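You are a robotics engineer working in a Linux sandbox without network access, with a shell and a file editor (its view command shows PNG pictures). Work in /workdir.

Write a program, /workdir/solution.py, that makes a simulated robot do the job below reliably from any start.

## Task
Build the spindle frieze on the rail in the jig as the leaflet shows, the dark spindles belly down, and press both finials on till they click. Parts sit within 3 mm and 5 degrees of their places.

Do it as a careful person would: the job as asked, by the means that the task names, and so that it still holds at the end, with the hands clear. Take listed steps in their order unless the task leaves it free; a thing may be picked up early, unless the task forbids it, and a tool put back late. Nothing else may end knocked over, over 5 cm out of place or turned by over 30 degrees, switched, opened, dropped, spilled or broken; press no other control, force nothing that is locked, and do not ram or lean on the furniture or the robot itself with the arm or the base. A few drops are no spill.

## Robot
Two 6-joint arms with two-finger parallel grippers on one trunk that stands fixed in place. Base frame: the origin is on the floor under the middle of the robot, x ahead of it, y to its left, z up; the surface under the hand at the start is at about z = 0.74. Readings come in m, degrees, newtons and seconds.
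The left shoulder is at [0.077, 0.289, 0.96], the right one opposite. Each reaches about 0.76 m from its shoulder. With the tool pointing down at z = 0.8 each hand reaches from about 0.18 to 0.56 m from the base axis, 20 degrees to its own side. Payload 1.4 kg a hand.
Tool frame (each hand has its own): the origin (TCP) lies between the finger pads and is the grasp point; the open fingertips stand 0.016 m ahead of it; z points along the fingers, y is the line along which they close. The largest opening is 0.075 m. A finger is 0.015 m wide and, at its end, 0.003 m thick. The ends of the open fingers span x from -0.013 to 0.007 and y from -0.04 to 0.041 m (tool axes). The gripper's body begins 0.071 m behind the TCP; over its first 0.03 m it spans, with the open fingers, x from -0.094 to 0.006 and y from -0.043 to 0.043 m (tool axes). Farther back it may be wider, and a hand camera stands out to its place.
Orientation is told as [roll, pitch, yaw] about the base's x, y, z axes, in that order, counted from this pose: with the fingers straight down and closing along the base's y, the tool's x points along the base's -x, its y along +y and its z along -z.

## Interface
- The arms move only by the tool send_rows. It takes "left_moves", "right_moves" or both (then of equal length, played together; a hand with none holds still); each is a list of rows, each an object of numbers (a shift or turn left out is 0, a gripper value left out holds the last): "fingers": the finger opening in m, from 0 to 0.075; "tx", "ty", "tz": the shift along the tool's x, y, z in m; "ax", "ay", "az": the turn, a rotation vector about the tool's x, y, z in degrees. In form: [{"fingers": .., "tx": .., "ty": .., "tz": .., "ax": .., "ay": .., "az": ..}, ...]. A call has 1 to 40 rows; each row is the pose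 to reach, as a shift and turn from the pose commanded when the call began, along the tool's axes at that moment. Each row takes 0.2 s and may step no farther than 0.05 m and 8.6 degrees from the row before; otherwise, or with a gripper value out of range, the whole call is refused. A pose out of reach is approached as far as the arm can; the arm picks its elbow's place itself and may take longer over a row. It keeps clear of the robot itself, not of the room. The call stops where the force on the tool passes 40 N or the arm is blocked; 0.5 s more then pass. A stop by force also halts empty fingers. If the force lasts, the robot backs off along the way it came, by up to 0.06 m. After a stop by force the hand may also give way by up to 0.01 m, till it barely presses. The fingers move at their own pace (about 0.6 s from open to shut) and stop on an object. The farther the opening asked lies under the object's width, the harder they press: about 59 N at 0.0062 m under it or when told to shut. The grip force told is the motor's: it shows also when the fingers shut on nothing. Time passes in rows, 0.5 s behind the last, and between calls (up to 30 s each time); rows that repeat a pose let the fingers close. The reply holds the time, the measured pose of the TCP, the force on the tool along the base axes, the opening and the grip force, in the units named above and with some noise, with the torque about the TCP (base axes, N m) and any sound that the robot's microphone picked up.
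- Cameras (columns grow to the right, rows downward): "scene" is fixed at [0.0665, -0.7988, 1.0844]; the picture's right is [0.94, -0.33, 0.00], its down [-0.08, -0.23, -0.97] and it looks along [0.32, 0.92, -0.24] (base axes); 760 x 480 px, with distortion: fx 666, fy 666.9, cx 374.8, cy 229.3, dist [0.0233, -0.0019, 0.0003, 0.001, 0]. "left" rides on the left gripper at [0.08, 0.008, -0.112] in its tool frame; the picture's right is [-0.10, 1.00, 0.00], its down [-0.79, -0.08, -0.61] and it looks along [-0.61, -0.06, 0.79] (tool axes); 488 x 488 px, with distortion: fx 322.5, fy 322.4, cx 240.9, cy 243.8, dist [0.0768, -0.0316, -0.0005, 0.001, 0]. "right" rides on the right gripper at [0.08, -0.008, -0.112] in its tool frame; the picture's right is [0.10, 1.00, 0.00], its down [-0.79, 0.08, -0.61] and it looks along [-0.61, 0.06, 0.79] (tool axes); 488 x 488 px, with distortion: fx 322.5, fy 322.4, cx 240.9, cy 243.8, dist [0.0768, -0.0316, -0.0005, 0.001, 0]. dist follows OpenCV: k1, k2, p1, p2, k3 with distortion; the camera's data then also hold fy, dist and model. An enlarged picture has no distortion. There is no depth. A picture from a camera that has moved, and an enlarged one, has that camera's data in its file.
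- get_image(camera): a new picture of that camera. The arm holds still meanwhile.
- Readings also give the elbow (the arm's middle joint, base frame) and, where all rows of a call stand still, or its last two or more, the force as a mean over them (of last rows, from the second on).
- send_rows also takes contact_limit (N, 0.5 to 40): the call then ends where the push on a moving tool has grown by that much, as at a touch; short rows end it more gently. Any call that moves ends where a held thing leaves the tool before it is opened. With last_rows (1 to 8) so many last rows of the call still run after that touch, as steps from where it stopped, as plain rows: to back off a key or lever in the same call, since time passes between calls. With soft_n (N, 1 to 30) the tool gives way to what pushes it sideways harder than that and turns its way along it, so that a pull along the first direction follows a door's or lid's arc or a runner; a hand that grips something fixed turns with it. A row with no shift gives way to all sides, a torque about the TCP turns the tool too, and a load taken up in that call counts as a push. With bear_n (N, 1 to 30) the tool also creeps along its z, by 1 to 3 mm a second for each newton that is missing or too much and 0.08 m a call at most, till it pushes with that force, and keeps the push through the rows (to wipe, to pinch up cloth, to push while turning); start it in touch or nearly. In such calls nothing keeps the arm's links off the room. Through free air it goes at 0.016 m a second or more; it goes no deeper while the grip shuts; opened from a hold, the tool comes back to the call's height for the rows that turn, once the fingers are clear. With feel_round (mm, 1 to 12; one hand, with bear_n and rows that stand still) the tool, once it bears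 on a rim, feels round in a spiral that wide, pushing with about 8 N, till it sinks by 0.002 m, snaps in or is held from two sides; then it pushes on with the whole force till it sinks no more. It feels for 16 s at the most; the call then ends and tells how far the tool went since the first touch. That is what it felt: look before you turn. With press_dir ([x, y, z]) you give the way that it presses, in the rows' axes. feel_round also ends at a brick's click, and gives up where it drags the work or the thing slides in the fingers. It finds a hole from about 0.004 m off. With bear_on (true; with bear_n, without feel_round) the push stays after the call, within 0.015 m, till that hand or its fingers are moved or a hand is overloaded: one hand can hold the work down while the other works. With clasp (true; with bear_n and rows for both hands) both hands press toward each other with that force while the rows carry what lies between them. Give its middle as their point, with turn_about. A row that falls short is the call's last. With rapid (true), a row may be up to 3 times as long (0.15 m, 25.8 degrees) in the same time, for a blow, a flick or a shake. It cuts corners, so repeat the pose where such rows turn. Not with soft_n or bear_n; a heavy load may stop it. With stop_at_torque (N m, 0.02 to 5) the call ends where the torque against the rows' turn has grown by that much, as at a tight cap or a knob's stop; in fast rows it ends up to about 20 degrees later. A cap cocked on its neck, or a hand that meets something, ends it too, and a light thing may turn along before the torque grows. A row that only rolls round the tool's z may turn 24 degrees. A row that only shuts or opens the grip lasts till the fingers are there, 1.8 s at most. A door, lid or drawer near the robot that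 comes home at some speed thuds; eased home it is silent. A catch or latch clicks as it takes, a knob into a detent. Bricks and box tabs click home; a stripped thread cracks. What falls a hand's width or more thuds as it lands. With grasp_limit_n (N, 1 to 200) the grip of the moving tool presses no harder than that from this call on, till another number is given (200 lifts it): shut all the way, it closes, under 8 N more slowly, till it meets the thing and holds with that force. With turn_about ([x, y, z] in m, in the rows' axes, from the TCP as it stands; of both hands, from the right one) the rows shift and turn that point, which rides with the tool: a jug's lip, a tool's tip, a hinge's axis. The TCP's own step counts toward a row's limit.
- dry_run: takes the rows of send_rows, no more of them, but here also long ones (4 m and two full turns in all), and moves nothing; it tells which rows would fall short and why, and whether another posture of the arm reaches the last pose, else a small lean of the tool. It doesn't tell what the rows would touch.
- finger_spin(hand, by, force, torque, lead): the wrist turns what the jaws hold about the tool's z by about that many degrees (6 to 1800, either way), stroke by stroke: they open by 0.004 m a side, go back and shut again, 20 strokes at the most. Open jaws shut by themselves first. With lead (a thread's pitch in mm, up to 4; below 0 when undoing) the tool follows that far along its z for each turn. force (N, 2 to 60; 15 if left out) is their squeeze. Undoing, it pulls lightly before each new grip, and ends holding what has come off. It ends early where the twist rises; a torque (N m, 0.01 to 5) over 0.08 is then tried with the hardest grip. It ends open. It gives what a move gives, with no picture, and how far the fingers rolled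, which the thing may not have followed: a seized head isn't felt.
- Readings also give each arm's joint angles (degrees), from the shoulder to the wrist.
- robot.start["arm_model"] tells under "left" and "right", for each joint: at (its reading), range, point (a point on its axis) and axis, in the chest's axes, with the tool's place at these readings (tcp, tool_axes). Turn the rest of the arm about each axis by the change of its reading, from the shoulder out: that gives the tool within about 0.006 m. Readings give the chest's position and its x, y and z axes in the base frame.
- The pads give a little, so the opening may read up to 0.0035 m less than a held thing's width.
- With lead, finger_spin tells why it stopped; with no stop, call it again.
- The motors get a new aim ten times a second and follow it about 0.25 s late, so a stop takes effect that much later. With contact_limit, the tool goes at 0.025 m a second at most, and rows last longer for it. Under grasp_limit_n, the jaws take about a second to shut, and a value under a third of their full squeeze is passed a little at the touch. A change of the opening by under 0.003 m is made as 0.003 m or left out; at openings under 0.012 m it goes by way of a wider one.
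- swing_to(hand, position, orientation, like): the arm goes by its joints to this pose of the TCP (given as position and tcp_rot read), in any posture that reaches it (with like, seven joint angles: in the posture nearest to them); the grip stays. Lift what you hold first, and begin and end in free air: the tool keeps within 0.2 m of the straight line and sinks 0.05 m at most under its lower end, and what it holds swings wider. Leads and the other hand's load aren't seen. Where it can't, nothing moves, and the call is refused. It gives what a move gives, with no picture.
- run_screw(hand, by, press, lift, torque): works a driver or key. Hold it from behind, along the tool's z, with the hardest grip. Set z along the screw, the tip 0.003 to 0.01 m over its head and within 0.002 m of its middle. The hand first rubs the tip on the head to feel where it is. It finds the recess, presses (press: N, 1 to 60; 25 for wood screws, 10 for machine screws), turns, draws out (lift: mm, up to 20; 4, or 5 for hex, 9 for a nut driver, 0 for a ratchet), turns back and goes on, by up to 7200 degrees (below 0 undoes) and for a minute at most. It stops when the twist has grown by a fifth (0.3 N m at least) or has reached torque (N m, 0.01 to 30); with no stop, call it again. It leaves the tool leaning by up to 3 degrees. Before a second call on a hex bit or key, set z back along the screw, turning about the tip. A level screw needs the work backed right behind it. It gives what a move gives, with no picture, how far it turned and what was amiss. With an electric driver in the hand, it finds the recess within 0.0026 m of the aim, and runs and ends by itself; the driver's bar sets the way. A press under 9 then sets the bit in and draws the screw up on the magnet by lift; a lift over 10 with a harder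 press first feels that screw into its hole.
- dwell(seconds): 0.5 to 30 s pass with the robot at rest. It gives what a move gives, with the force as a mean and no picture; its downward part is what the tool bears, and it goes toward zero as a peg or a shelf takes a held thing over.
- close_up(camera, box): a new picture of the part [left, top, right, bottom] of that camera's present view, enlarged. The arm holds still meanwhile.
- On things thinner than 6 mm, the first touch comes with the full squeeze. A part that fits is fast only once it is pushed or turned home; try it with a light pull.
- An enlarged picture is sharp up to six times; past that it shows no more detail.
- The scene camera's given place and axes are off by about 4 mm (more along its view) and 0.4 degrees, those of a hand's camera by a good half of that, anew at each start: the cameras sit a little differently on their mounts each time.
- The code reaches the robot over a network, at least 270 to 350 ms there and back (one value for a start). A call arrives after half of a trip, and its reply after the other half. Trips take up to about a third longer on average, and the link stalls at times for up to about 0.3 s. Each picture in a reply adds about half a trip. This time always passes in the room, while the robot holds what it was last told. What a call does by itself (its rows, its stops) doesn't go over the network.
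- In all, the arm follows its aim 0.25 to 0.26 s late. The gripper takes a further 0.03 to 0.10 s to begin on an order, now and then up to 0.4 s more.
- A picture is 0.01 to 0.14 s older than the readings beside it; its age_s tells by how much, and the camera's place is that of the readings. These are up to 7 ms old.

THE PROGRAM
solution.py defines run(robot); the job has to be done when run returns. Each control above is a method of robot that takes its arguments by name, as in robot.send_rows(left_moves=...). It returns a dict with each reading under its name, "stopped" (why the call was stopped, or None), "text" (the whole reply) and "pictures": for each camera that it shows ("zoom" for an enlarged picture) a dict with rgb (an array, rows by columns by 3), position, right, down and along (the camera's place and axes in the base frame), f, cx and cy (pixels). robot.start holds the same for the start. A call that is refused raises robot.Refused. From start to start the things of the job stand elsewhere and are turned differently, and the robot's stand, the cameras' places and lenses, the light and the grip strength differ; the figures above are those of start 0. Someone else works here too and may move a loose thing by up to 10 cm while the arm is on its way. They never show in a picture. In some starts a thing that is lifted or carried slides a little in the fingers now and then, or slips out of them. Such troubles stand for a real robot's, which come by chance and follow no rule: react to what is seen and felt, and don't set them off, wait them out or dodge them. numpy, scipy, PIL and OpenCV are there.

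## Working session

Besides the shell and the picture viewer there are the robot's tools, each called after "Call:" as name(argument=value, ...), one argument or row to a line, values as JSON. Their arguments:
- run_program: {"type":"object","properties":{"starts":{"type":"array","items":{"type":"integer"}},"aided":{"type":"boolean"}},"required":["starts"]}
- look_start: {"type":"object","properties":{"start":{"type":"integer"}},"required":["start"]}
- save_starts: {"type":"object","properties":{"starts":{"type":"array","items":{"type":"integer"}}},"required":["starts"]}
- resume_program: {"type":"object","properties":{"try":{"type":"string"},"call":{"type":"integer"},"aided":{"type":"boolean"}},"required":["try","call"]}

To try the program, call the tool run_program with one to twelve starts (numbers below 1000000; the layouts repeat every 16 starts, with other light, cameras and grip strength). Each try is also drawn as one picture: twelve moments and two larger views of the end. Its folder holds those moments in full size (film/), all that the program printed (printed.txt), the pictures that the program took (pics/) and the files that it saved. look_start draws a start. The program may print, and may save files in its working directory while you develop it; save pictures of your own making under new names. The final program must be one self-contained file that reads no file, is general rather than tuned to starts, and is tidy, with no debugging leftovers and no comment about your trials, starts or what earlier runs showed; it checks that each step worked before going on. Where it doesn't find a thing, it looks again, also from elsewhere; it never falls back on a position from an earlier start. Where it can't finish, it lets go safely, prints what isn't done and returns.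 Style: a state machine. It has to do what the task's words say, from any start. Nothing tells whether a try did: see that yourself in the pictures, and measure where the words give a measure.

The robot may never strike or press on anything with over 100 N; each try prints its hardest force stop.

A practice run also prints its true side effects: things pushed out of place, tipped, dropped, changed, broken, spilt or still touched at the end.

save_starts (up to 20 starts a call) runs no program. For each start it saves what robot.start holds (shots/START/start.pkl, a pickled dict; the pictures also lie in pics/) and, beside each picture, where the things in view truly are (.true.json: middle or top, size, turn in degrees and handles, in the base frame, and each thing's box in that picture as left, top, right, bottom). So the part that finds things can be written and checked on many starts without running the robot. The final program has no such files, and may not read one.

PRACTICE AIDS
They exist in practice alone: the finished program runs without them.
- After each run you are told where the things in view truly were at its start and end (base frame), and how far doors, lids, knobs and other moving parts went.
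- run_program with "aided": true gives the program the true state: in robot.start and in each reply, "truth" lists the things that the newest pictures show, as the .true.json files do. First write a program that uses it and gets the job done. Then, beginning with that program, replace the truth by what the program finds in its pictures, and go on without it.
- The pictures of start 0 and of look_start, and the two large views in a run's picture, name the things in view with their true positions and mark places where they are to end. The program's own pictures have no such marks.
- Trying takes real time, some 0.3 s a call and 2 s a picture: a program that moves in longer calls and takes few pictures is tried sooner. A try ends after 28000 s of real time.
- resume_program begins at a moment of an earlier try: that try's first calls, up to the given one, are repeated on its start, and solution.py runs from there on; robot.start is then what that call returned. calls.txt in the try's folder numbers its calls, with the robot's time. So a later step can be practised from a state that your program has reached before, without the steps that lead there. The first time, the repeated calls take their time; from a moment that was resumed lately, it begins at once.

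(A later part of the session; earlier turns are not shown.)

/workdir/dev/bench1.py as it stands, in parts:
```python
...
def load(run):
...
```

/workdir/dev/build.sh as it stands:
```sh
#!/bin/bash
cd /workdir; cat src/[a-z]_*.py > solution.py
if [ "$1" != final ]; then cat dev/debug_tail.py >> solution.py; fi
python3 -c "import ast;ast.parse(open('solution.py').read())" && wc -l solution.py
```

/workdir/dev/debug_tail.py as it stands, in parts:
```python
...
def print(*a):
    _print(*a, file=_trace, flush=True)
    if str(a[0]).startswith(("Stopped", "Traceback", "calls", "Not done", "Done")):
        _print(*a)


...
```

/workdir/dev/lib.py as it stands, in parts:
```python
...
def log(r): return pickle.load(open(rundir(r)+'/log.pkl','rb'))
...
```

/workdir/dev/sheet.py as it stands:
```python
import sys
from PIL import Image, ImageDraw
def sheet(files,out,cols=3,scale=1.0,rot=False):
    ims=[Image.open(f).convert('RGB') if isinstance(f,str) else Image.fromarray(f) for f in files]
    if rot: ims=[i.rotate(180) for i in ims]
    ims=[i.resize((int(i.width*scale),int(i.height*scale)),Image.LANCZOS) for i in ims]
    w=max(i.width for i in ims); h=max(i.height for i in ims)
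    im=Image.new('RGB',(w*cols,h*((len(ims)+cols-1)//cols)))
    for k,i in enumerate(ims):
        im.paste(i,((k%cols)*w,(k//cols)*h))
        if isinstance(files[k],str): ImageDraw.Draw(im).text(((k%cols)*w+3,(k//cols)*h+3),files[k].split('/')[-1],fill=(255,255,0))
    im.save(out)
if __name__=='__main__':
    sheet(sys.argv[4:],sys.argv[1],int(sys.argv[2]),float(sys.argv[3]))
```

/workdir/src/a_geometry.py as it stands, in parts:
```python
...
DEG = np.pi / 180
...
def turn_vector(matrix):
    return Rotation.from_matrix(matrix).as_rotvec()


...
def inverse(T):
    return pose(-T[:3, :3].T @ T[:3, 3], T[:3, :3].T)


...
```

```bash
cd /workdir && head -c 29000 src/g_job.py
```

```text
# ---------------------------------------------------------------- the job

TRIES = 10                  # grips that one seat may cost
PRESS_LIMIT = 32            # N


class Stuck(Exception):
    """The job can't go on."""


class Seat:
    """A place of the frieze, the part that is in it, and whether that part is home."""

    def __init__(self, name, y, z):
        self.name, self.offset = name, place(0, y, z)
        self.part, self.done, self.tries = None, False, 0

    def __str__(self):
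        return f"{self.name} at {self.offset[1, 3] / MM:+.0f} mm along the rail"


def leaflet_order():
    """The seats in the leaflet's order; within a step, the one farthest from the rack comes first."""
    top = RAIL_TOP + SHAFT
    return ([Seat("ball spindle", y, RAIL_TOP) for y in HOLES[::-2]]
            + [Seat("vase spindle", y, RAIL_TOP) for y in HOLES[-2::-2]]
            + [Seat("post", y, RAIL_TOP) for y in (MORTISE, -MORTISE)] + [Seat("top rail", 0, top)]
            + [Seat("finial", y, top + TOP_RAIL_HEIGHT) for y in (MORTISE, -MORTISE)])


class Job:
    """The state machine: each state is a method that returns the next state, or None at the end."""

    def __init__(self, robot):
        self.robot, self.rng = robot, np.random.default_rng(1)
        self.arms = [Arm(robot, "left"), Arm(robot, "right")]
        self.bench = Bench(self.arms, self.rng)
        self.seats = leaflet_order()
        self.seat = self.part = None            # the seat being worked on and the part meant for it
        self.arm = self.eye = None              # the arm that works and the arm whose camera guides it
        self.grip = self.origin = self.goal = None
        self.last_seen = {}                     # where a part of each name went missing
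        self.misses = 0                         # failed tries to lower the held part in
        self.inspected = self.returning = False

    def run(self, state):
        while state is not None:
            try:
                state = state()
            except (Stuck, self.robot.Refused) as trouble:
                print("Stopped:", trouble)
                state = self.give_up if state not in (self.give_up, self.finish) else self.report

    # ---- moving and looking

    def travel(self, arm, goal, opening=None):
        """Takes a hand to a pose on a free way; returns whether it got there."""
        for _ in range(3):
            way = route(arm, goal, self.bench.obstacles(arm), self.rng)
            if way is None:
                return False
            arm.send(way, step=0.03 if arm.load is None else 0.02, fingers=opening)
            if arm.load is not None and not self.holds(arm):
                return False
            miss = twist_between(arm.tool(), goal)
            if length(miss[:3]) < 6 * MM and length(miss[3:]) < 3 * DEG:
                return True
        return False

    def park(self, arm):
        home = pose((0.28, 0.36 * arm.sign, 1.02), pointing(8 * DEG, 0))
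        if length(arm.tool()[:3, 3] - home[:3, 3]) > 0.02 and not self.travel(arm, home):
            raise Stuck(f"the {arm.side} hand can't be taken out of the way")

    def view_of(self, point, arm=None, **wishes):
        """A picture of a point from a good place, by the nearer arm unless one is named; None if that fails."""
        if arm is None:
            arm = min(self.arms, key=lambda arm: length(point - arm.chain.points[0]))
            self.park(self.bench.other(arm))
        target = viewpoint(arm, point, self.bench.obstacles(arm), **wishes)
        if target is None or not self.travel(arm, target):
            return None
        view = self.bench.look(arm)
        return view if view.placed else None

    def on_bench(self, x, y, z):
        return apply(self.bench.T, np.array([x, y, z]) * MM)

    def holds(self, arm):
        return arm.opening > KINDS[self.part.name].width - 9 * MM

    def spare(self, name):
        taken = [seat.part for seat in self.seats]
        return [part for part in self.bench.parts if part.name == name and part not in taken]

    def is_at(self, part, T, views):
        """Fits a part to each view near the pose T; returns how far it stands above it, or None if it isn't there."""
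        kind, heights = KINDS[part.name], []
        for view in views:
            options = [(T, spread([0.7, 0.7, 1.5], 0.5), 0.05), (T, spread([2, 2, 6], 2), 0)]
            if view is None or not self.bench.best_fit(view, part, options, 0.65):
                return None
            aside, up, lean = kind.misfit(part, T)
            if aside > 2.5 * MM or lean > 3 * DEG:
                return None
            heights.append(up)
        return max(heights)

    def examine(self, part, T):
        """Like is_at, with pictures taken for the purpose from up to three sides."""
        ends = KINDS[part.name].tips if part.name == "top rail" else [part.skin.mean(axis=0)]
        for side in (0, 35, -35):
            views = (self.view_of(point, distance=0.22, lean=30, side=side) for point in apply(T, ends))
            height = self.is_at(part, T, views)
            if height is not None:
                return height
        return None

    # ---- states: finding things

    def survey(self):
        """Finds the jig."""
        left, right = self.arms
        for arm, x, y in ((left, 0.36, 0.10), (right, 0.36, -0.10), (left, 0.30, 0.05), (right, 0.40, -0.15)):
            self.park(self.bench.other(arm))
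            if self.travel(arm, pose((x, y, 1.02), pointing(10 * DEG, 0)), WIDE_OPEN) and self.bench.find_frame(arm):
                return self.take_stock
        raise Stuck("the jig wasn't found")

    def take_stock(self):
        """Finds the parts where the kit lays them out."""
        left, right = self.arms
        self.read_rack(left, SPINDLE_SLOTS, RACK_Y, ("ball spindle", "vase spindle"))
        self.read_rack(right, POST_SLOTS, -RACK_Y, ("post",))
        view = self.view_of(self.on_bench(-65, -RACK_Y, 35), right, distance=0.2, side=-30)
        while view is not None and len(self.spare("finial")) < 2 and self.bench.discover(view, "finial"):
            pass
        view = self.view_of(self.on_bench(-120, -80, 20), distance=0.36, lean=0)
        if view is not None:
            self.bench.discover(view, "top rail")
        return self.choose

    def read_rack(self, arm, slots, y, names):
        """Finds out which of the named parts stands the right way up in each slot of a rack."""
        bench = self.bench
        self.park(bench.other(arm))
        self.view_of(self.on_bench(0, y / 2, 30), arm, distance=0.33)
        unknown = [make(names[0], bench.T @ place(x, y, RACK_TOP)) for x in slots]
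        bench.parts += unknown
        for side in (45, 20, -30, 45, 0, 60):
            if not unknown:
                break
            middle = np.mean([part.T[:3, 3] for part in unknown[:3]], axis=0) + 50 * MM * UP
            view = self.view_of(middle, arm, distance=0.27, lean=15, side=arm.sign * side)
            for slot in list(unknown) if view is not None else []:
                bench.forget(slot)
                scores = [bench.locate(view, make(name, slot.T), spread(0.6, 0.4)) for name in names]
                if max(scores) > 0.7:
                    bench.settle(make(names[int(np.argmax(scores))], slot.T), slot.T)
                    unknown.remove(slot)
                else:
                    bench.parts.append(slot)
        for slot in unknown:
            bench.forget(slot)

    def hunt(self):
        """Searches the bench for a part that isn't where it was, beginning near that place."""
        name = self.seat.name
        near = self.last_seen.get(name, self.on_bench(-120, 0, 0) if name == "top rail" else self.on_bench(-65, -RACK_Y, 0))
        points = [self.on_bench(x, y, 20) for x in (-130, 20) for y in (-330, -200, -70, 70, 200, 330)]
        for point in [np.r_[near[:2], TABLE_HEIGHT + 0.02]] + sorted(points, key=lambda point: length(point - near)):
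            view = self.view_of(point, distance=0.36 if name == "top rail" else 0.26, lean=0)
            if view is not None and self.bench.discover(view, name):
                return self.choose
        raise Stuck(f"no {name} was found")

    def missing(self):
        """Gives up the idea of where the part is."""
        self.last_seen[self.part.name] = self.part.T[:3, 3]
        self.bench.forget(self.part)
        self.seat.part = None
        return self.choose

    # ---- states: deciding

    def choose(self):
        """Takes the next open seat and a part for it."""
        self.seat = seat = next((seat for seat in self.seats if not seat.done), None)
        if seat is None or seat.name == "top rail":
            if not self.inspected:
                return self.inspect
            if seat is None:
                return self.finish
        if seat.tries >= TRIES:
            raise Stuck(f"the {seat} doesn't go in")
        if seat.part is not None:
            self.part = seat.part
            return self.plan_press
        spare = self.spare(seat.name)
        if not spare:
            return self.hunt
        if self.part not in spare:
            self.part = min(spare, key=lambda part: part.T[0, 3])
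        return self.plan

    def grips_at(self, T):
        """For each arm, its best grips on the part where that has the pose T; after a failure others get a chance."""
        found = []
        for arm in self.arms:
            obstacles = [body for body in self.bench.obstacles(arm, but=self.part) if body.name != "hand"]
            tools, cost = best_grips(arm, self.part, T, obstacles)
            found.append((tools, cost + 4 * max(self.seat.tries - 2, 0) * self.rng.random(len(cost))))
        return found

    def stopovers(self):
        """Places where the part may be set down for a new grip."""
        bench, name = self.bench, self.part.name
        if name == "finial":
            spots = [bench.T @ place(x, y, 0) for x in (-80, -130) for y in (-120, -40, 40)]
        else:
            spots = [bench.T @ seat.offset for seat in self.seats if seat.part is None and seat is not self.seat
                     and seat.name.split()[-1] == name.split()[-1]]
        return [T for T in spots if all(length(T[:3, 3] - part.T[:3, 3]) > 0.03 for part in bench.parts)]

    def plan(self):
        """Chooses the hand and its grip, and whether the part goes straight to its seat or by a stopover."""
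        part, seat = self.part, self.bench.T @ self.seat.offset
        self.seat.tries += 1

        def leg(source, target):
            cost = np.array([a[1] + b[1] + KINDS[part.name].costs for a, b in zip(source, target)])
            hand, grip = np.unravel_index(cost.argmin(), cost.shape)
            return cost.min(), self.arms[hand], source[hand][0][grip]

        here, there = self.grips_at(part.T), self.grips_at(seat)
        cost, self.arm, tool = leg(here, there)
        self.goal = seat
        for T in self.stopovers() if cost > 30 else []:
            between = self.grips_at(T)
            first, second = leg(here, between), leg(between, there)
            if 20 + first[0] * 0.5 + second[0] < cost:
                cost, self.arm, tool, self.goal = 20 + first[0] * 0.5 + second[0], first[1], first[2], T
        if not np.isfinite(cost):
            raise Stuck(f"no hand can take the {part.name} to its place")
        self.grip = inverse(part.T) @ tool
        return self.approach

    def plan_press(self):
        """Chooses the grip that puts the wrist most nearly over the part, since a soft wrist gives sideways."""
        self.seat.tries += 1
        options = self.grips_at(self.part.T)
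        cost = np.array([cost + np.abs(KINDS[self.part.name].tilts / DEG - 11) for _, cost in options])
        if not np.isfinite(cost.min()):
            raise Stuck(f"no hand can press the {self.seat}")
        hand, grip = np.unravel_index(cost.argmin(), cost.shape)
        self.arm, self.grip = self.arms[hand], inverse(self.part.T) @ options[hand][0][grip]
        return self.approach

    # ---- states: handling a part

    def approach(self):
        """Brings the open fingers round the part."""
        arm, part, bench = self.arm, self.part, self.bench
        kind, settled = KINDS[part.name], part in bench.settled
        self.park(bench.other(arm))
        if not self.travel(arm, part.T @ self.grip @ pose(-STAND_OFF * UP), kind.opening):
            return self.choose
        for step in range(6):
            view, before = bench.look(arm), part.T
            doubt = spread(0.5, 0.6) if settled else spread([3, 3, 0.3], [0.2, 0.2, 1.5])
            if not bench.best_fit(view, part, [(part.T, doubt, 0)], 0.6) and step == 0:
                return self.missing
            if settled:
                part.T = before
            miss = twist_between(arm.tool(), part.T @ self.grip)[:3]
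            if length(miss) < (1.2 + 0.2 * step) * MM and abs(miss @ arm.tool()[:3, 1]) < (0.6 + 0.2 * step) * MM:
                return self.close
            arm.send([part.T @ self.grip], step=0.015)
        self.back_off()
        return self.choose

    def back_off(self):
        arm = self.arm
        arm.load = None
        arm.set_fingers(KINDS[self.part.name].opening)
        arm.send([arm.tool() @ pose(-STAND_OFF * UP)], step=0.015)

    def close(self):
        """Shuts the fingers and checks that they hold the part."""
        arm, part = self.arm, self.part
        hold, arm.clicked = inverse(arm.tool()) @ part.T, False
        arm.set_fingers(0)
        if abs(arm.opening + 1 * MM - KINDS[part.name].width) > 4 * MM:
            self.back_off()
            return self.missing
        if part is self.seat.part:
            return self.press
        if part in self.bench.settled:
            self.bench.settled.remove(part)
        arm.load, arm.hold, self.origin, self.returning = part, hold, part.T, False
        return self.lift

    def lift(self):
        """Draws the part straight up; one that stays behind is put down for a better grip."""
        arm, depth = self.arm, KINDS[self.part.name].depth
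        arm.send([shifted(arm.tool(), (depth + HOVER) * UP)], step=0.008)
        if not self.holds(arm):
            return self.dropped
        self.bench.follow_load(arm, arm, False)
        slid = self.part.T[2, 3] - self.origin[2, 3] < depth + 2 * MM
        return self.take_back if slid else self.carry

    def carry(self):
        """Brings the part over its goal."""
        arm, kind = self.arm, KINDS[self.part.name]
        self.park(self.bench.other(arm))
        goals = self.goal @ kind.spins
        tools = goals @ inverse(arm.hold)
        cost = pose_cost(arm, grip_stages(tools, kind), arm.skin(kind.opening), self.bench.obstacles(arm),
                         least_room=0.3 * DEG, least_spare=-3 * MM)
        for k in np.argsort(cost)[:2]:
            if np.isfinite(cost[k]) and self.travel(arm, shifted(tools[k], (kind.depth + HOVER) * UP)):
                self.goal, self.eye, self.misses = goals[k], arm, 0
                return self.align
            if not self.holds(arm):
                return self.dropped
        return self.take_back

    def take_back(self):
        """Makes the place where the held part came from its goal, so that it can be gripped anew."""
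        if self.returning:
            raise Stuck(f"the {self.part.name} can't be put back")
        self.goal, self.returning = self.origin, True
        return self.carry

    def follow(self, touching=False):
        """Measures the held part; where its own hand sees too little, the other hand's camera is fetched."""
        arm, bench = self.arm, self.bench
        if (self.eye is not arm or self.part.name != "top rail") and bench.follow_load(arm, self.eye, touching):
            return True
        other = bench.other(arm)
        tips = apply(self.goal, KINDS[self.part.name].tips) + 15 * MM * UP
        tip = tips[np.argmax(tips[:, 1] * other.sign)]
        for side in np.roll([0, 30, -30], -self.misses):
            if self.view_of(tip, other, distance=0.2, lean=35, side=side) and bench.follow_load(arm, other, touching):
                self.eye = other
                return True
        return False

    def align(self):
        """Lines the part up just over its goal."""
        arm, part = self.arm, self.part
        kind = KINDS[part.name]
        for depth in kind.depths:
            over = shifted(self.goal, (depth + 4 * MM) * UP)
            for step in range(7):
                if not self.holds(arm):
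                    return self.dropped
                if not self.follow():
                    return self.take_back
                aside, up, lean = kind.misfit(part, over)
                if aside < (0.7 + 0.2 * step) * MM and abs(up) < 3 * MM and lean < 1 * DEG:
                    break
                arm.send([kind.nearest_spin(over, part.T) @ inverse(arm.hold)], step=0.005)
        return self.lower

    def lower(self):
        """Lets the part down step by step; where it sticks, it is lifted and lined up anew."""
        arm, part = self.arm, self.part
        kind = KINDS[part.name]
        nudge = self.rng.normal(0, [1.2 * MM, 1.2 * MM, 0, 0, 0, 0.3 * DEG]) * (self.misses > 1)
        goal = moved(kind.nearest_spin(self.goal, part.T), nudge)
        for aim in np.linspace(kind.depths[-1] - 5 * MM, kind.proud - 1.5 * MM, 1 + len(kind.depths)):
            arm.send([shifted(goal, aim * UP) @ inverse(arm.hold)], step=0.003, contact_limit=20)
            if not self.holds(arm):
                return self.dropped
            self.follow(touching=True)
            if kind.misfit(part, goal)[1] > max(aim + 4.2 * MM, 5 * MM):
                arm.send([shifted(goal, (kind.depth + 6 * MM) * UP) @ inverse(arm.hold)], step=0.005)
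                self.eye, self.misses = arm, self.misses + 1
                return self.align if self.misses < 6 else self.take_back
        return self.release

    def release(self):
        self.back_off()
        return self.check

    def dropped(self):
        """The part has left the fingers."""
        self.back_off()
        self.inspected = False
        return self.missing

    def press(self):
        """Pushes the gripped finial straight down, harder and harder, until it clicks."""
        arm = self.arm
        rest, idle = arm.read, arm.force[2]
        for _ in range(20):
            arm.bear_down(rest, 3 * MM)
            if arm.clicked or arm.reply["stopped"] or arm.force[2] - idle > PRESS_LIMIT or not self.holds(arm):
                break
        arm.ease_off()
        self.goal = self.bench.T @ self.seat.offset
        return self.release

    # ---- states: checking and ending

    def check(self):
        """Looks whether the part that was let go stands at its goal."""
        part, seat, bench = self.part, self.seat, self.bench
        kind, self.inspected = KINDS[part.name], False
        bench.settled = [other for other in bench.settled if other is not part]
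        height = None if part.name == "top rail" else self.is_at(part, self.goal, [bench.look(self.arm)])
        if height is None or height > kind.proud + 1.5 * MM:
            height = self.examine(part, self.goal)
        if height is None:
            return self.missing
        if height > kind.proud + 1.5 * MM:
            seat.part = None
        elif length(self.goal[:3, 3] - (bench.T @ seat.offset)[:3, 3]) < MM:
            seat.part, seat.done = part, self.arm.clicked or not kind.proud
            bench.settle(part, shifted(self.goal, (0 if seat.done else kind.proud) * UP))
        elif part.name not in ("finial", "top rail"):
            bench.settle(part, self.goal)
        return self.choose

    def inspect(self):
        """Looks over all that is built, and reopens a seat whose part isn't home any more."""
        bench = self.bench
        doubtful = [seat for seat in self.seats if seat.done]
        for y in (-90, 90):
            view = self.view_of(self.on_bench(0, y, 100), distance=0.3, lean=30)
            for seat in list(doubtful):
                T = seat.part.T
                height, seat.part.T = self.is_at(seat.part, T, [view]), T
                if height is not None and height < 1.5 * MM:
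                    doubtful.remove(seat)
        for seat in doubtful:
            part, T = seat.part, seat.part.T
            bench.settled.remove(part)
            height = self.examine(part, T)
            if height is not None and height < 1.5 * MM:
                bench.settle(part, T)
                continue
            seat.part, seat.done = None, False
            if height is None:
                self.last_seen[part.name] = T[:3, 3]
                bench.forget(part)
        self.inspected = True
        return self.choose

    def give_up(self):
        """Sets down what a hand still holds."""
        for arm in self.arms:
            if arm.load is not None:
                depth = KINDS[arm.load.name].depth
                self.park(self.bench.other(arm))
                self.travel(arm, shifted(self.origin @ inverse(arm.hold), (depth + HOVER) * UP))
                height = arm.load.T[2, 3] - self.origin[2, 3]
                arm.send([shifted(arm.tool(), -height * UP)], step=0.004, contact_limit=12)
                self.back_off()
        return self.finish

    def finish(self):
        for arm in self.arms:
            self.park(arm)
        return self.report

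    def report(self):
        open_seats = [str(seat) for seat in self.seats if not seat.done]
        print("Not done: " + "; ".join(open_seats) if open_seats else "Done: the frieze is built.")


def run(robot):
    job = Job(robot)
    job.run(job.survey)
```

```bash
cd /workdir && tail -c +29001 src/g_job.py; cat dev/debug_tail.py
```

```text
# ================= practice-only instrumentation
import pickle, time, traceback, base64, zlib
_LOG = []
np.set_printoptions(precision=1, suppress=True, linewidth=200)
_locate, _place_camera = Bench.locate, Bench.place_camera
_print = print
_trace = open("trace.txt", "w")
_R = [None]
_U = np.r_[[MM] * 3, [DEG] * 3]


def print(*a):
    _print(*a, file=_trace, flush=True)
    if str(a[0]).startswith(("Stopped", "Traceback", "calls", "Not done", "Done")):
        _print(*a)


def _edges(view, bodies, wanted):
    try:
        e = Edges(view, bodies, wanted)
        e.project()
        off, cl = e.measure(1.0)
        return e.uv.astype(np.float32), e.kind, (np.abs(off) < 1.2) & (cl > .3)
    except Exception:
        return np.zeros((0, 2)), np.zeros(0, int), np.zeros(0, bool)


def _truth_of(view, part, bench):
    name = {"post": "end post", "finial": "acorn finial"}.get(part.name, part.name)
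    mid = {"post": 60, "finial": 18, "top rail": 11}.get(part.name, 50)
    truth = getattr(view, "truth", None) or []
    rail = [t for t in truth if t["name"] == "bottom rail"]
    if rail and not hasattr(Bench, "true_origin"):
        Bench.true_origin = np.array([*rail[0]["centre"][:2], .74])
    c = [np.array(t["centre"]) - Bench.true_origin for t in truth if t["name"] == name and "size" in t and hasattr(Bench, "true_origin")]
    if not c:
        return None
    mine = apply(inverse(bench.T) @ part.T, mid * MM * UP)
    return min((mine - x for x in c), key=length) / MM


def locate(self, view, part, cov, *a, **k):
    before = part.T.copy()
    out = _locate(self, view, part, cov, *a, **k)
    bodies = [b for b in self.bodies(view.arm) if b is not part] + [part]
    _LOG.append(dict(kind="locate", n=view.n, name=part.name, before=before, T=part.T.copy(), score=out, cov=cov, cam=view.T.copy(),
                     edges=_edges(view, bodies, [part]), err=_truth_of(view, part, self), held=part is view.arm.load, bench=self.T))
    return out


def place_camera(self, view, *a, **k):
    before = view.T.copy()
    out = _place_camera(self, view, *a, **k)
    e = _edges(view, self.bodies(view.arm), self.fixed[1:] + self.settled)
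    _LOG.append(dict(kind="camera", n=view.n, side=view.arm.side, before=before, T=view.T.copy(), placed=out, edges=e, bench=self.T,
                     blocked=np.packbits(view.blocked), mount=view.arm.mount, opening=view.arm.opening, angles=view.arm.angles, read=view.read,
                     world=[(b.name, b.T.copy(), b in self.settled) for b in self.parts], other=self.other(view.arm).tool(), truth=view.truth,
                     calibrated=view.arm.calibrated))
    if not out:
        print("   !! camera not placed, picture", view.n, len(e[0]), round(float(np.mean(e[2])), 2) if len(e[0]) else 0)
    return out


_picture, _misfit, _best_fit, _bear = Arm.picture, Kind.misfit, Bench.best_fit, Arm.bear_down


def picture(self):
    view = _picture(self)
    view.n, view.truth = self.robot.calls, self.robot.last.get("truth")
    return view


def misfit(self, part, T):
    out = _misfit(self, part, T)
    print("      misfit %.1f up %.1f lean %.1f" % (out[0] / MM, out[1] / MM, out[2] / DEG))
    return out


def best_fit(self, view, part, options, least):
    k, before = len(_LOG), part.T
    out = _best_fit(self, view, part, options, least)
    scores = [round(e["score"], 2) for e in _LOG[k:] if e["kind"] == "locate"]
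    err = _truth_of(view, part, self)
    print("    fit", view.n, view.arm.side[0], part.name, scores if len(scores) < 4 else sorted(scores)[-3:], "moved", twist_between(before, part.T) / _U if len(options) < 3 else "",
          "err", "" if err is None else err)
    return out


def bear_down(self, rest, depth):
    _bear(self, rest, depth)
    print("    bear", self.robot.calls, "F", self.force, "drift", twist_between(rest, self.read) / _U, "cmd", twist_between(self.read, self.commanded) / _U, self.opening)


Bench.locate, Bench.place_camera, Arm.picture, Kind.misfit, Bench.best_fit, Arm.bear_down = locate, place_camera, picture, misfit, best_fit, bear_down
_KNOWN = set()


class _Robot:
    def __init__(self, robot, start=None, calls=0):
        self._r, self.calls, self.start, self.Refused, self.last = robot, calls, start or robot.start, robot.Refused, robot.start

    def __getattr__(self, name):
        def call(**kw):
            self.calls += 1
            self.last = r = getattr(self._r, name)(**kw)
            _LOG.append(dict(kind="call", n=self.calls, name=name, kw=kw, reply={k: v for k, v in r.items() if k not in ("pictures", "truth")}))
            odd = {k: v for k, v in r.items() if not k.startswith(("left", "right", "chest")) and k not in ("t", "text", "pictures", "truth", "taken", "stops so far") and v is not None}
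            if odd:
                print("   [call %d: %s]" % (self.calls, str(odd)[:300]))
            return r
        return call


def _snapshot(job):
    b, idx = job.bench, lambda p: job.bench.parts.index(p) if p in job.bench.parts else None
    return dict(kind="state", n=job.robot.calls, T=b.T, parts=[(p.name, p.T, p in b.settled) for p in b.parts], part=idx(job.part), inspected=job.inspected,
                seats=[(idx(s.part), s.done, s.tries) for s in job.seats], last_seen=dict(job.last_seen), origin=getattr(Bench, "true_origin", None),
                arms=[{k: getattr(a, k) for k in ("errors", "doubt", "angles", "commanded", "mount", "calibrated", "read", "opening")} for a in job.arms])


def _restore(job, s):
    b = job.bench
    b.set_frame(s["T"])
    b.parts = [make(name, T) for name, T, _ in s["parts"]]
    b.settled = [p for p, x in zip(b.parts, s["parts"]) if x[2]]
    job.part, job.inspected, job.last_seen = None if s["part"] is None else b.parts[s["part"]], s["inspected"], s["last_seen"]
    for seat, (i, done, tries) in zip(job.seats, s["seats"]):
        seat.part, seat.done, seat.tries = None if i is None else b.parts[i], done, tries
    for a, d in zip(job.arms, s["arms"]):
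        a.__dict__.update(d)
    if s["origin"] is not None:
        Bench.true_origin = s["origin"]


def _wrap(name):
    inner = getattr(Job, name)

    def state(self):
        if name == "choose":
            _LOG.append(_snapshot(self))
        extra = ""
        if name == "approach":
            tool = self.part.T @ self.grip
            extra = "%s | %s tilt %.0f heading %.0f" % (self.seat, self.arm.side, np.degrees(np.arccos(-tool[2, 2])), np.degrees(np.arctan2(-tool[0, 1], tool[1, 1])))
            if self.seat.part is None and length(self.goal[:3, 3] - (self.bench.T @ self.seat.offset)[:3, 3]) > MM:
                extra += " stopover"
        if name == "lift":
            extra = "width %.1f" % (self.arm.opening / MM)
        print(name.upper(), self.robot.calls, extra)
        return inner(self)
    setattr(Job, name, state)


for _name in "survey take_stock hunt missing choose approach close lift carry align lower release dropped take_back press check inspect give_up finish".split():
    if hasattr(Job, _name):
        _wrap(_name)


def run(robot):
    t0 = time.time()
    resume = globals().get("_RESUME")
    try:
        if resume:
            start, s = pickle.loads(zlib.decompress(base64.b64decode(resume)))
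            robot = _Robot(robot, start, s["n"])
            job = Job(robot)
            _restore(job, s)
            globals().get("_experiment", lambda job: job.run(job.choose))(job)
        else:
            robot = _Robot(robot)
            start = {k: v for k, v in robot.start.items() if k != "truth"}
            start["pictures"] = {k: {**v, "rgb": np.zeros((4, 4, 3), np.uint8)} for k, v in start["pictures"].items()}
            _LOG.append(dict(kind="start", n=0, start=start))
            job = Job(robot)
            job.run(job.survey)
    except Exception:
        print(traceback.format_exc())
    finally:
        pickle.dump(_LOG, open("log.pkl", "wb"))
        print("calls", robot.calls, "real", round(time.time() - t0), "cpu", round(time.process_time()))
```

```bash
cd /workdir && cat dev/ed.py dev/odd.py dev/moves.py dev/resume.py; ls runs | tail -5; awk 'length > 120 {print FILENAME": "FNR": "length}' src/*.py; python3 -m pyflakes --version; python3 -m pycodestyle --version
```

```text
def sub(p,a,b):
    p='/workdir/'+p; s=open(p).read(); assert s.count(a)==1,(p,a,s.count(a)); open(p,'w').write(s.replace(a,b))
def between(p,a,b,new):
    p='/workdir/'+p; s=open(p).read(); i=s.index(a); j=s.index(b,i) if b else len(s); open(p,'w').write(s[:i]+new+s[j:])
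A,B,C,D,E,F,G=['src/'+n+'.py' for n in 'a_geometry b_bench c_vision d_arm e_plan f_bench g_job'.split()]
# one line per run, plus only the unusual events
import sys,glob,re
for d in sorted(glob.glob('/workdir/runs/'+sys.argv[1]+'*'),key=lambda d:(d.split('_')[0],int(d.split('start')[1]))):
    T=open(d+'/trace.txt').read().split('\n'); ev=[]; cur=''; lowers=0; ap=0; al=0; n=''
    for i,l in enumerate(T):
        w=l.split()
        if not w: continue
        if w[0]=='APPROACH': cur=re.sub(r' at| mm along the rail|tilt |heading ','',' '.join(w[2:])); lowers=0; ap+=1
        if w[0]=='LOWER':
            lowers+=1
            if lowers>1: ev.append(f'relower{lowers}@{w[1]}({cur})')
        if w[0] in('HUNT','MISSING','DROPPED','GIVE_UP','TAKE_BACK'): ev.append(f'{w[0]}@{w[1]}'+(f'({cur})' if w[0]!='HUNT' else ''))
        if 'heard' in l and 'snap' not in l: ev.append(l.strip())
        if "'stopped'" in l: ev.append(l.strip()[:110])
        if w[0]=='fit' and 'moved [' in l:
            m=[float(x) for x in l.split('moved [')[1].split(']')[0].split()]
            if max(map(abs,m[:3]))>3.5 and ap: ev.append(f'jump@{w[1]} {w[3]} {m[:5]}')
        if w[0] in('Stopped:','Traceback','Not'): ev.append(l[:120])
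    print(d.split('/')[-1],'DONE' if any(l.startswith('Done') for l in T) else 'FAIL',[l for l in T if l.startswith('calls')],'approaches',ap,'unplaced',sum('!!' in l for l in T),*['\n     '+e for e in ev[:int(sys.argv[2]) if len(sys.argv)>2 else 12]])
from lib import *
for d in sorted(glob.glob(f'/workdir/runs/{sys.argv[1]}*')):
    if not os.path.exists(d+'/log.pkl'): continue
    L=pickle.load(open(d+'/log.pkl','rb')); last={}; print(os.path.basename(d))
    for e in L:
        if e['kind']=='camera' and e['truth']:
            for name in ('top rail','acorn finial','ball spindle','vase spindle','end post'):
                c=[np.array(t['centre']) for t in e['truth'] if t['name']==name and 'size' in t]
                for x in c:
                    known=last.setdefault(name,[])
                    if all(length(x-k)>0.004 for k in known):
                        known.append(x)
                        o=np.array([*LAYOUT[int(d.split('start')[1].split('_')[0])%16],.74])
                        rel=(x-o)/MM
                        if name in('top rail','acorn finial') and rel[2]<40: print('   ',e['n'],name,rel.round(0),[t.get('turn') for t in e['truth'] if t['name']==name and 'size' in t and np.allclose(t['centre'],x)])
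# usage: resume.py RUN CALL [experiment.py]  -> builds solution.py that resumes from that state
import sys,pickle,zlib,base64,glob,subprocess
L=pickle.load(open(sorted(glob.glob(f'/workdir/runs/{sys.argv[1]}*'))[0]+'/log.pkl','rb'))
S=[e for e in L if e['kind']=='state']; print('states at',[e['n'] for e in S])
s=[e for e in S if e['n']==int(sys.argv[2])][-1]; start=[e for e in L if e['kind']=='start'][0]['start']
subprocess.run(['/workdir/dev/build.sh'])
with open('/workdir/solution.py','a') as f:
    f.write('\n_RESUME = %r\n'%base64.b64encode(zlib.compress(pickle.dumps((start,s)))))
    if len(sys.argv)>3: f.write(open(sys.argv[3]).read())
016_start55
016_start56
016_start57
016_start58
016_start59
src/d_arm.py: 60: 123
src/d_arm.py: 208: 122
src/g_job.py: 171: 124
python3.13: No module named pyflakes
python3.13: No module named pycodestyle
```

```bash
cd /workdir && grep -n -B22 -A12 TAKE_BACK runs/016_start51/trace.txt | cut -c1-170; grep -n -A45 "APPROACH.*post at +156" runs/016_start58/trace.txt | cut -c1-170
```

```text
151-    fit 150 l vase spindle [0.96, 0.94] moved [-0.1  0.  -0.1  0.1  0.2 -0. ] err [ 0.2 -0.4 -0.8]
152-      misfit 1.4 up 9.2 lean 0.2
153-    fit 152 l vase spindle [0.91, 0.91] moved [ 0.   0.  -0.   0.1  0.1  0. ] err [ 0.7 -0.1 -0.7]
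154-      misfit 0.8 up 1.3 lean 0.3
155-LOWER 152 
156-    fit 154 l vase spindle [0.91, 0.89] moved [ 0.1 -0.  -0.1 -0.  -0.  -0. ] err [ 0.4  0.1 -0.5]
157-      misfit 0.7 up 6.5 lean 0.2
158-    fit 156 l vase spindle [0.95, 0.96] moved [-0.2  0.1 -0.1  0.   0.2 -0. ] err [ 0.5  0.4 -0.7]
159-      misfit 0.6 up -0.7 lean 0.1
160-RELEASE 156 
161-CHECK 158 
162-    fit 159 l vase spindle [0.93, 0.94] moved [ 0.3 -0.5 -0.5 -0.   0.2 -0.1] err [ 1.  -0.1 -1.2]
163-      misfit 0.7 up -1.2 lean 0.2
164-CHOOSE 159 
165-APPROACH 159 post at +156 mm along the rail | right tilt 45 heading -0
166-    fit 162 r post [0.96] moved [-0.   0.   0.   0.   0.  -0.1] err [ 0. -0.  0.]
167-    fit 164 r post [0.97] moved [-0.1 -0.   0.  -0.   0.1 -0.1] err [ 0. -0.  0.]
168-    fit 166 r post [0.98] moved [-0.  -0.1  0.  -0.   0.  -0.2] err [ 0. -0.  0.]
169-CLOSE 166 
170-LIFT 167 width 27.3
171-    fit 169 r post [0.96, 0.96] moved [-1.2 -0.  -0.2 -0.2  0.2 -0. ] err [ 0.5 -0.4 -0.2]
172-CARRY 169 
173:TAKE_BACK 169 
174-CARRY 169 
175-ALIGN 170 
176-    fit 171 r post [0.96, 0.95] moved [ 0.   0.   0.   0.  -0.2 -0. ] err [-0.5 -0.3 -0.6]
177-      misfit 1.1 up 5.5 lean 0.5
178-    fit 173 r post [0.95, 0.94] moved [ 0.3  0.   0.2  0.  -0.3  0. ] err [-0.2 -0.2 -0.2]
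179-      misfit 1.6 up 0.8 lean 0.3
180-    fit 175 r post [0.95, 0.95] moved [-0.   0.   0.   0.  -0.1 -0. ] err [0.3 0.2 0.1]
181-      misfit 2.3 up 0.1 lean 0.2
182-    fit 177 r post [0.94, 0.95] moved [ 0.  0.  0.  0. -0. -0.] err [-0.1  0.1 -0.5]
183-      misfit 1.6 up -0.5 lean 0.2
184-    fit 179 r post [0.94, 0.94] moved [-0.3 -0.  -0.2 -0.   0.2 -0.1] err [ 0.3 -0.3 -0.2]
185-      misfit 2.4 up -1.3 lean 0.5
123:APPROACH 115 post at +156 mm along the rail | right tilt 25 heading -0
124-    fit 118 r post [0.93] moved [ 0.3 -0.  -0.2 -0.   0.   0.1] err [ 0.3  0.  -0.2]
125-    fit 120 r post [0.98] moved [ 0.2  0.  -0.2 -0.   0.3  0.2] err [ 0.5  0.  -0.2]
126-    fit 122 r post [0.95] moved [-0.2  0.   0.2 -0.   0.6  0.1] err [0.5 0.  0.2]
127-    fit 124 r post [0.96] moved [ 0.1  0.  -0.1 -0.   0.2  0. ] err [ 0.3  0.  -0.1]
128-    fit 126 r post [0.99] moved [ 0.2 -0.  -0.2 -0.   0.1 -0. ] err [ 0.3  0.  -0.2]
129-CLOSE 126 
130-LIFT 127 width 27.4
131-    fit 129 r post [0.93, 0.9] moved [-0.2  0.1  0.  -0.5  0.1 -0.3] err [ 0.3  0.3 -0.9]
132-CARRY 129 
133-ALIGN 131 
134-    fit 132 r post [0.82, 0.99] moved [-0.6  3.  -4.   1.7  0.4  0.1] err [-0.  1. -1.]
135-      misfit 3.0 up 5.2 lean 1.6
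136-    fit 134 r post [0.95, 0.92] moved [-0.  0. -0. -0.  0.  0.] err [ 0.   1.1 -1. ]
137-      misfit 1.8 up 0.0 lean 0.4
138-    fit 136 r post [0.94, 0.93] moved [-0.   0.1 -0.1  0.   0.   0. ] err [-0.5  1.  -0.9]
139-      misfit 2.0 up -0.9 lean 0.2
140-    fit 138 r post [0.95, 0.93] moved [ 0. -0.  0. -0. -0.  0.] err [-0.4  1.  -0.9]
141-      misfit 1.9 up -1.0 lean 0.2
142-    fit 140 r post [0.95, 0.93] moved [-0. -0. -0. -0.  0. -0.] err [-0.1  1.2 -0.8]
143-      misfit 1.5 up 0.2 lean 0.1
144-LOWER 140 
145-    fit 142 r post [0.95, 0.93] moved [ 0.   0.2  0.1  0.1 -0.  -0. ] err [ 0.2  1.2 -0.4]
146-      misfit 1.9 up 12.6 lean 0.1
147-ALIGN 143 
148-    fit 144 r post [0.95, 0.94] moved [-0.  -0.8  0.5 -0.6 -0.   0.1] err [0.3 0.9 0.1]
149-      misfit 1.9 up 1.2 lean 0.6
150-    fit 146 r post [0.94, 0.93] moved [ 0.   0.1  0.1  0.1 -0.  -0. ] err [ 0.3  1.1 -0.3]
151-      misfit 2.5 up -2.3 lean 0.5
152-    fit 148 r post [0.92, 0.94] moved [ 0. -0.  0.  0. -0.  0.] err [ 0.4  0.9 -0.2]
153-      misfit 2.7 up -2.2 lean 0.5
154-    fit 150 r post [0.92, 0.91] moved [-0.   0.3  0.   0.2  0.  -0. ] err [-0.6  0.8 -0.3]
155-      misfit 2.4 up -2.3 lean 0.2
156-    fit 152 r post [0.91, 0.94] moved [-0.   0.2  0.   0.1  0.   0. ] err [-0.5  0.8 -0.2]
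157-      misfit 2.3 up -2.2 lean 0.1
158-    fit 154 r post [0.94, 0.93] moved [ 0.  -0.5 -0.1 -0.3  0.  -0. ] err [ 0.1  1.4 -0.6]
159-      misfit 2.2 up -0.6 lean 0.2
160-    fit 156 r post [0.94, 0.94] moved [ 0.   0.1 -0.   0.  -0.  -0. ] err [ 0.4  0.8 -0.1]
161-      misfit 2.5 up -2.1 lean 0.3
162-LOWER 157 
163-    fit 159 r post [0.89, 0.92] moved [ 0.   0.9 -0.6  0.8 -0.  -0. ] err [-0.5  1.1 -0.3]
164-      misfit 1.1 up 12.8 lean 1.0
165-ALIGN 160 
166-    fit 161 r post [0.98, 0.98] moved [-0.1 -1.1  0.6 -0.8  0.   0.1] err [-0.1  0.7 -0.2]
167-      misfit 2.0 up 4.8 lean 0.2
168-    fit 163 r post [0.92, 0.94] moved [ 0.  -0.1  0.  -0.1 -0.  -0. ] err [ 0.3  1.2 -0.6]
```

```bash
cd /workdir && sed -n 185,260p runs/016_start51/trace.txt | cut -c1-150; cat > dev/t40.py <<'E'
from lib import *
run,a,b=sys.argv[1],int(sys.argv[2]),int(sys.argv[3])
L=pickle.load(open(glob.glob(f'/workdir/runs/{run}*')[0]+'/log.pkl','rb'))
np.set_printoptions(precision=1,suppress=True,linewidth=200)
for e in L:
    if a<=e['n']<=b:
        if e['kind']=='call' and e['name']=='send_rows':
            side=[k for k in e['kw'] if k.endswith('_moves')][0].split('_')[0]; r=e['reply']; row=e['kw'][side+'_moves'][-1]
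            print(e['n'],side,'row',np.array([row[k]*1e3 for k in('tx','ty','tz')]+[row[k] for k in('ax','ay','az')]),'pos',np.array(r[side+'_position'])*1e3,'rot',r[side+'_tcp_rot'],'J',r[side+'_joint angles'],'F',r[side+'_force'])
        if e['kind']=='locate' and e['held']:
            T=inverse(e['bench'])@e['T']; print('      part',T[:3,3]*1e3,turn_vector(T[:3,:3])/DEG,round(e['score'],2))
E
python3 dev/t40.py 016_start58 131 160
```

```text
      misfit 2.4 up -1.3 lean 0.5
    fit 181 r post [0.95, 0.95] moved [-0.1 -0.   0.  -0.   0.1 -0. ] err [ 0.5 -0.4 -0.1]
      misfit 2.3 up -1.2 lean 0.6
    fit 183 r post [0.95, 0.95] moved [ 0.1  0.   0.   0.  -0.  -0. ] err [ 0.6 -0.3  0.1]
      misfit 1.9 up -1.9 lean 0.3
LOWER 183 
    fit 185 r post [0.97, 0.97] moved [-0.2 -0.  -0.1 -0.   0.2 -0. ] err [ 0.1  0.4 -0.3]
      misfit 0.7 up 8.7 lean 0.3
    fit 187 r post [0.97, 0.97] moved [ 0.1  0.   0.   0.  -0.   0. ] err [ 0.1 -0.  -0.8]
      misfit 1.1 up 0.2 lean 0.3
RELEASE 187 
CHECK 189 
    fit 190 r post [0.96, 0.96] moved [-0.2 -0.  -0.1  0.1  0.  -0.2] err [-0.1 -0.1  0.1]
      misfit 1.0 up 0.1 lean 0.1
CHOOSE 190 
APPROACH 190 post at +156 mm along the rail | right tilt 45 heading -0
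    fit 192 r post [0.98] moved [ 0.  -0.  -0.1 -0.1  0.1  0.1] err [ 0.1  1.  -0.1]
    fit 194 r post [0.96] moved [-0.  -0.1 -0.2 -0.   0.1 -0. ] err [ 0.1  1.  -0.2]
    fit 196 r post [0.97] moved [ 0.  -0.1 -0.5 -0.   0.1 -0.1] err [ 0.1  1.  -0.5]
CLOSE 196 
LIFT 197 width 27.3
    fit 199 r post [0.96, 0.97] moved [-0.2 -0.1 -0.2 -0.   0.1 -0.1] err [0.2 0.6 0.2]
CARRY 199 
ALIGN 201 
    fit 202 r post [0.98, 0.98] moved [ 0.4  0.1 -0.3  0.  -0.3 -0. ] err [-0.5  0.6 -0.3]
      misfit 3.5 up 7.7 lean 1.1
    fit 204 r post [0.98, 0.96] moved [-0.  0. -0.  0. -0. -0.] err [-0.2 -0.1 -0.4]
      misfit 2.7 up -0.4 lean 0.6
    fit 206 r post [0.98, 0.98] moved [-0.  0. -0.  0.  0.  0.] err [-0.   0.5 -0.8]
      misfit 1.2 up 0.2 lean 0.2
    fit 208 r post [0.98, 0.98] moved [ 0.  0. -0.  0. -0. -0.] err [-0.9  0.1 -0.8]
      misfit 0.9 up -0.8 lean 0.1
LOWER 208 
    fit 210 r post [0.97, 0.97] moved [ 0.2  0.   0.2  0.  -0.2  0. ] err [-0.1  0.7 -0.7]
      misfit 0.3 up 8.3 lean 0.3
    fit 212 r post [0.96, 0.96] moved [ 0.1 -0.   0.3  0.  -0.1 -0. ] err [-0.9  0.7 -0.6]
      misfit 0.7 up 0.5 lean 0.5
RELEASE 212 
CHECK 214 
    fit 215 r post [0.95, 0.96] moved [-0.6  0.  -0.3 -0.4  0.5 -0. ] err [-1.   0.1  0.1]
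      misfit 0.1 up 0.1 lean 0.1
CHOOSE 215 
APPROACH 215 post at -156 mm along the rail | right tilt 25 heading -0
    fit 217 r post [0.91] moved [ 0.1 -0.   0.1 -0.  -0.2 -0. ] err [-0.1 -0.   0.1]
    fit 219 r post [0.96] moved [ 0.1  0.   0.   0.  -0.1  0.1] err [-0.  0.  0.]
    fit 221 r post [0.94] moved [ 0.   0.   0.1  0.  -0.1  0. ] err [-0.   0.   0.1]
    fit 223 r post [0.96] moved [ 0.   0.   0.1  0.  -0.   0. ] err [-0.   0.   0.1]
CLOSE 223 
LIFT 224 width 27.3
    fit 226 r post [0.95, 0.93] moved [-0.1 -0.   0.2  0.  -0.   0. ] err [0.4 0.1 0.4]
CARRY 226 
ALIGN 227 
    fit 228 r post [0.99, 0.99] moved [ 0.  -0.2 -0.  -0.  -0.  -0.1] err [-0.5 -0.1 -0.7]
      misfit 2.7 up 6.4 lean 0.6
    fit 230 r post [0.99, 0.99] moved [ 0.   0.   0.1  0.1  0.  -0. ] err [-0.2  0.7 -0.6]
      misfit 1.3 up 0.4 lean 0.2
    fit 232 r post [0.99, 0.98] moved [ 0.  0. -0.  0. -0. -0.] err [-0.6  0.6 -0.8]
      misfit 0.9 up -0.8 lean 0.3
LOWER 232 
    fit 234 r post [0.95, 0.96] moved [-0.   0.2  0.   0.2  0.   0. ] err [ 0.   0.6 -0.1]
      misfit 1.5 up 12.9 lean 0.2
ALIGN 235 
    fit 236 r post [0.99, 0.99] moved [ 0.  -0.1 -0.  -0.1 -0.   0. ] err [ 0.2 -0.3 -0.2]
      misfit 2.5 up -1.2 lean 0.3
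    fit 238 r post [0.99, 0.99] moved [ 0.  -0.1  0.1 -0.  -0.  -0. ] err [-0.   0.1 -0.3]
      misfit 2.1 up 0.7 lean 0.1
    fit 240 r post [0.99, 0.99] moved [-0.  0.  0.  0. -0.  0.] err [-0.6  0.1 -0.9]
      misfit 0.9 up 0.1 lean 0.1
LOWER 240 
    fit 242 r post [0.99, 0.99] moved [-0.   0.2  0.   0.1  0.   0. ] err [-0.3  0.7 -0.1]
      misfit 1.2 up 8.0 lean 0.4
    fit 244 r post [0.99, 1.0] moved [ 0.   0.1  0.   0.1  0.  -0. ] err [-0.1  0.9 -0.9]
      misfit 1.6 up 0.1 lean 0.5
RELEASE 244 
CHECK 246 
    fit 247 r post [0.96, 0.97] moved [-0.  -0.2  0.1 -0.1 -0.2  0.1] err [-0.3  0.9  0.2]
131 right row [0. 0. 0. 0. 0. 0.] pos [359.7 144.4 887.1] rot [0.1, -25.1, 91.2] J [54.0, 54.0, 0.0, 47.3, 58.3, 75.1, -34.5] F [-2.1, -2.0, 0.1]
      part [ -2.2 155.3  59.1] [-0.5 -0.7 89.8] 0.82
      part [ -2.4 157.6  56. ] [ 0.7 -1.7 90.1] 0.99
133 right row [ 3.2 -1.7  3.7 -0.3  1.7  0.1] pos [361.7 143.6 882.4] rot [0.5, -23.8, 90.8] J [53.9, 56.2, 0.0, 44.1, 60.6, 75.6, -34.5] F [-4.3, -3.7, -1.4]
      part [ -1.8 155.4  51. ] [ 0.1 -0.4 90. ] 0.95
      part [ -1.8 155.   51.4] [-0.4  0.  90. ] 0.92
135 right row [ 0.6 -1.1 -0.   0.   0.1  0.1] pos [362.9 143.3 881.7] rot [0.7, -23.3, 90.7] J [53.9, 57.4, 0.0, 41.9, 62.1, 75.7, -34.6] F [-1.8, -2.3, -1.3]
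      part [ -1.6 154.8  50.1] [-0.1  0.2 90. ] 0.94
      part [ -1.5 154.3  50.8] [-0.5  0.5 90.1] 0.93
137 right row [ 0.  -0.6 -0.4  0.1 -0.   0. ] pos [363.  143.3 881.7] rot [0.7, -23.3, 90.7] J [53.9, 57.4, 0.0, 41.9, 62.1, 75.7, -34.6] F [-2.1, -3.6, -1.3]
      part [ -1.4 154.8  50.1] [-0.1  0.2 90. ] 0.95
      part [ -1.4 154.4  50.7] [-0.5  0.5 90. ] 0.93
139 right row [ 0.  -0.3 -0.2  0.  -0.1  0. ] pos [363.2 143.3 882.8] rot [0.7, -23.4, 90.7] J [53.8, 57.4, 0.0, 41.5, 62.3, 75.7, -34.6] F [-2.5, -2.5, -0.9]
      part [ -1.1 155.1  51.2] [-0.1  0.1 90. ] 0.95
      part [ -1.1 154.6  51.8] [-0.5  0.5 90.1] 0.93
141 right row [ 3.6 -0.5  8.5  0.  -0.  -0. ] pos [363.5 142.2 877.2] rot [0.8, -23.4, 90.6] J [53.7, 57.1, 0.0, 43.6, 60.8, 75.6, -34.7] F [1.7, 1.6, 6.1]
      part [ -0.9 154.3  46.6] [ 0.1 -0.  90. ] 0.95
      part [ -0.8 154.   47.2] [-0.2  0.2 90. ] 0.93
143 right row [ -4.2   0.1 -10.1  -0.    0.1  -0. ] pos [364.7 143.4 883.2] rot [0.8, -23.4, 90.7] J [53.7, 58.0, 0.0, 40.4, 63.0, 75.6, -34.8] F [1.1, -0.1, -0.1]
      part [  0.2 154.2  52.1] [-0.4  0.6 90.1] 0.95
      part [  0.2 154.6  51.6] [-0.1  0.2 90.1] 0.94
145 right row [ 1.   0.1  2.   0.1 -0.6  0.1] pos [364.9 142.3 880.2] rot [0.9, -23.5, 90.5] J [53.6, 57.4, 0.0, 42.2, 61.7, 75.4, -34.7] F [2.4, 1.7, -0.3]
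      part [  0.2 153.6  48.7] [-0.3  0.5 90. ] 0.94
      part [  0.1 154.3  48.2] [ 0.3 -0.  90. ] 0.93
147 right row [-0.2 -0.1 -0.3  0.  -0.1 -0. ] pos [364.9 142.2 880.2] rot [0.9, -23.5, 90.5] J [53.6, 57.4, 0.0, 42.2, 61.7, 75.4, -34.7] F [2.2, 2.3, 0.3]
      part [  0.2 153.4  48.8] [-0.3  0.5 90. ] 0.92
      part [  0.2 154.1  48.1] [ 0.2  0.  90.1] 0.94
149 right row [-0.3  0.  -0.1  0.  -0.1 -0. ] pos [364.9 142.1 880.2] rot [0.8, -23.6, 90.5] J [53.5, 57.0, 0.0, 43.0, 61.2, 75.4, -34.7] F [2.8, 3.3, -0.9]
      part [  0.3 153.6  48.7] [-0.1  0.2 90. ] 0.92
      part [  0.3 154.   48.8] [ 0.2 -0.  90.1] 0.91
151 right row [-0.5  0.3 -0.3  0.   0.1 -0. ] pos [364.9 142.  880.1] rot [0.8, -23.6, 90.5] J [53.5, 57.0, 0.0, 43.0, 61.2, 75.4, -34.7] F [1.2, 3.1, -0.4]
      part [  0.4 153.7  48.8] [ 0.   0.1 90. ] 0.91
      part [  0.4 153.4  48.7] [-0.2  0.3 89.9] 0.94
153 right row [-0.4  0.1 -0.3  0.   0.1  0. ] pos [364.8 143.3 881.6] rot [0.7, -23.8, 90.6] J [53.6, 57.1, 0.0, 42.6, 61.4, 75.4, -34.7] F [-1.0, -2.2, -0.7]
      part [  1.1 154.2  50.4] [-0.2  0.2 89.9] 0.94
      part [  1.1 154.1  50.4] [-0.2  0.2 90. ] 0.93
155 right row [-0.1  0.7  0.4 -0.1 -0.3 -0.1] pos [363.6 142.7 880.6] rot [0.7, -23.8, 91.0] J [53.7, 56.8, 0.0, 43.4, 60.9, 75.3, -35.0] F [3.1, 3.6, -1.4]
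      part [  0.4 153.5  48.9] [-0.2  0.2 90.2] 0.94
      part [  0.3 153.9  48.3] [ 0.2 -0.1 90.2] 0.94
157 right row [-0.7  0.4 -0.4  0.  -0.1 -0. ] pos [363.8 143.5 881.6] rot [0.6, -23.9, 91.0] J [53.7, 56.8, 0.0, 43.0, 61.1, 75.3, -35.0] F [-0.3, -0.3, -1.2]
158 right row [ 3.5  0.   8.2  0.  -0.   0. ] pos [362.9 143.3 877.3] rot [0.5, -24.1, 91.0] J [53.7, 56.1, 0.0, 45.4, 59.2, 75.3, -34.9] F [1.3, 2.3, 5.5]
      part [  0.8 154.3  47.3] [-0.  -0.4 90.1] 0.89
      part [  0.8 155.1  46.7] [ 0.5 -0.9 90.1] 0.92
160 right row [ -4.8   0.1 -10.6  -0.    0.8  -0. ] pos [364.3 145.3 886.7] rot [0.7, -23.8, 91.0] J [53.8, 58.1, 0.0, 39.5, 63.4, 75.3, -34.9] F [-2.4, -3.1, -0.6]
```

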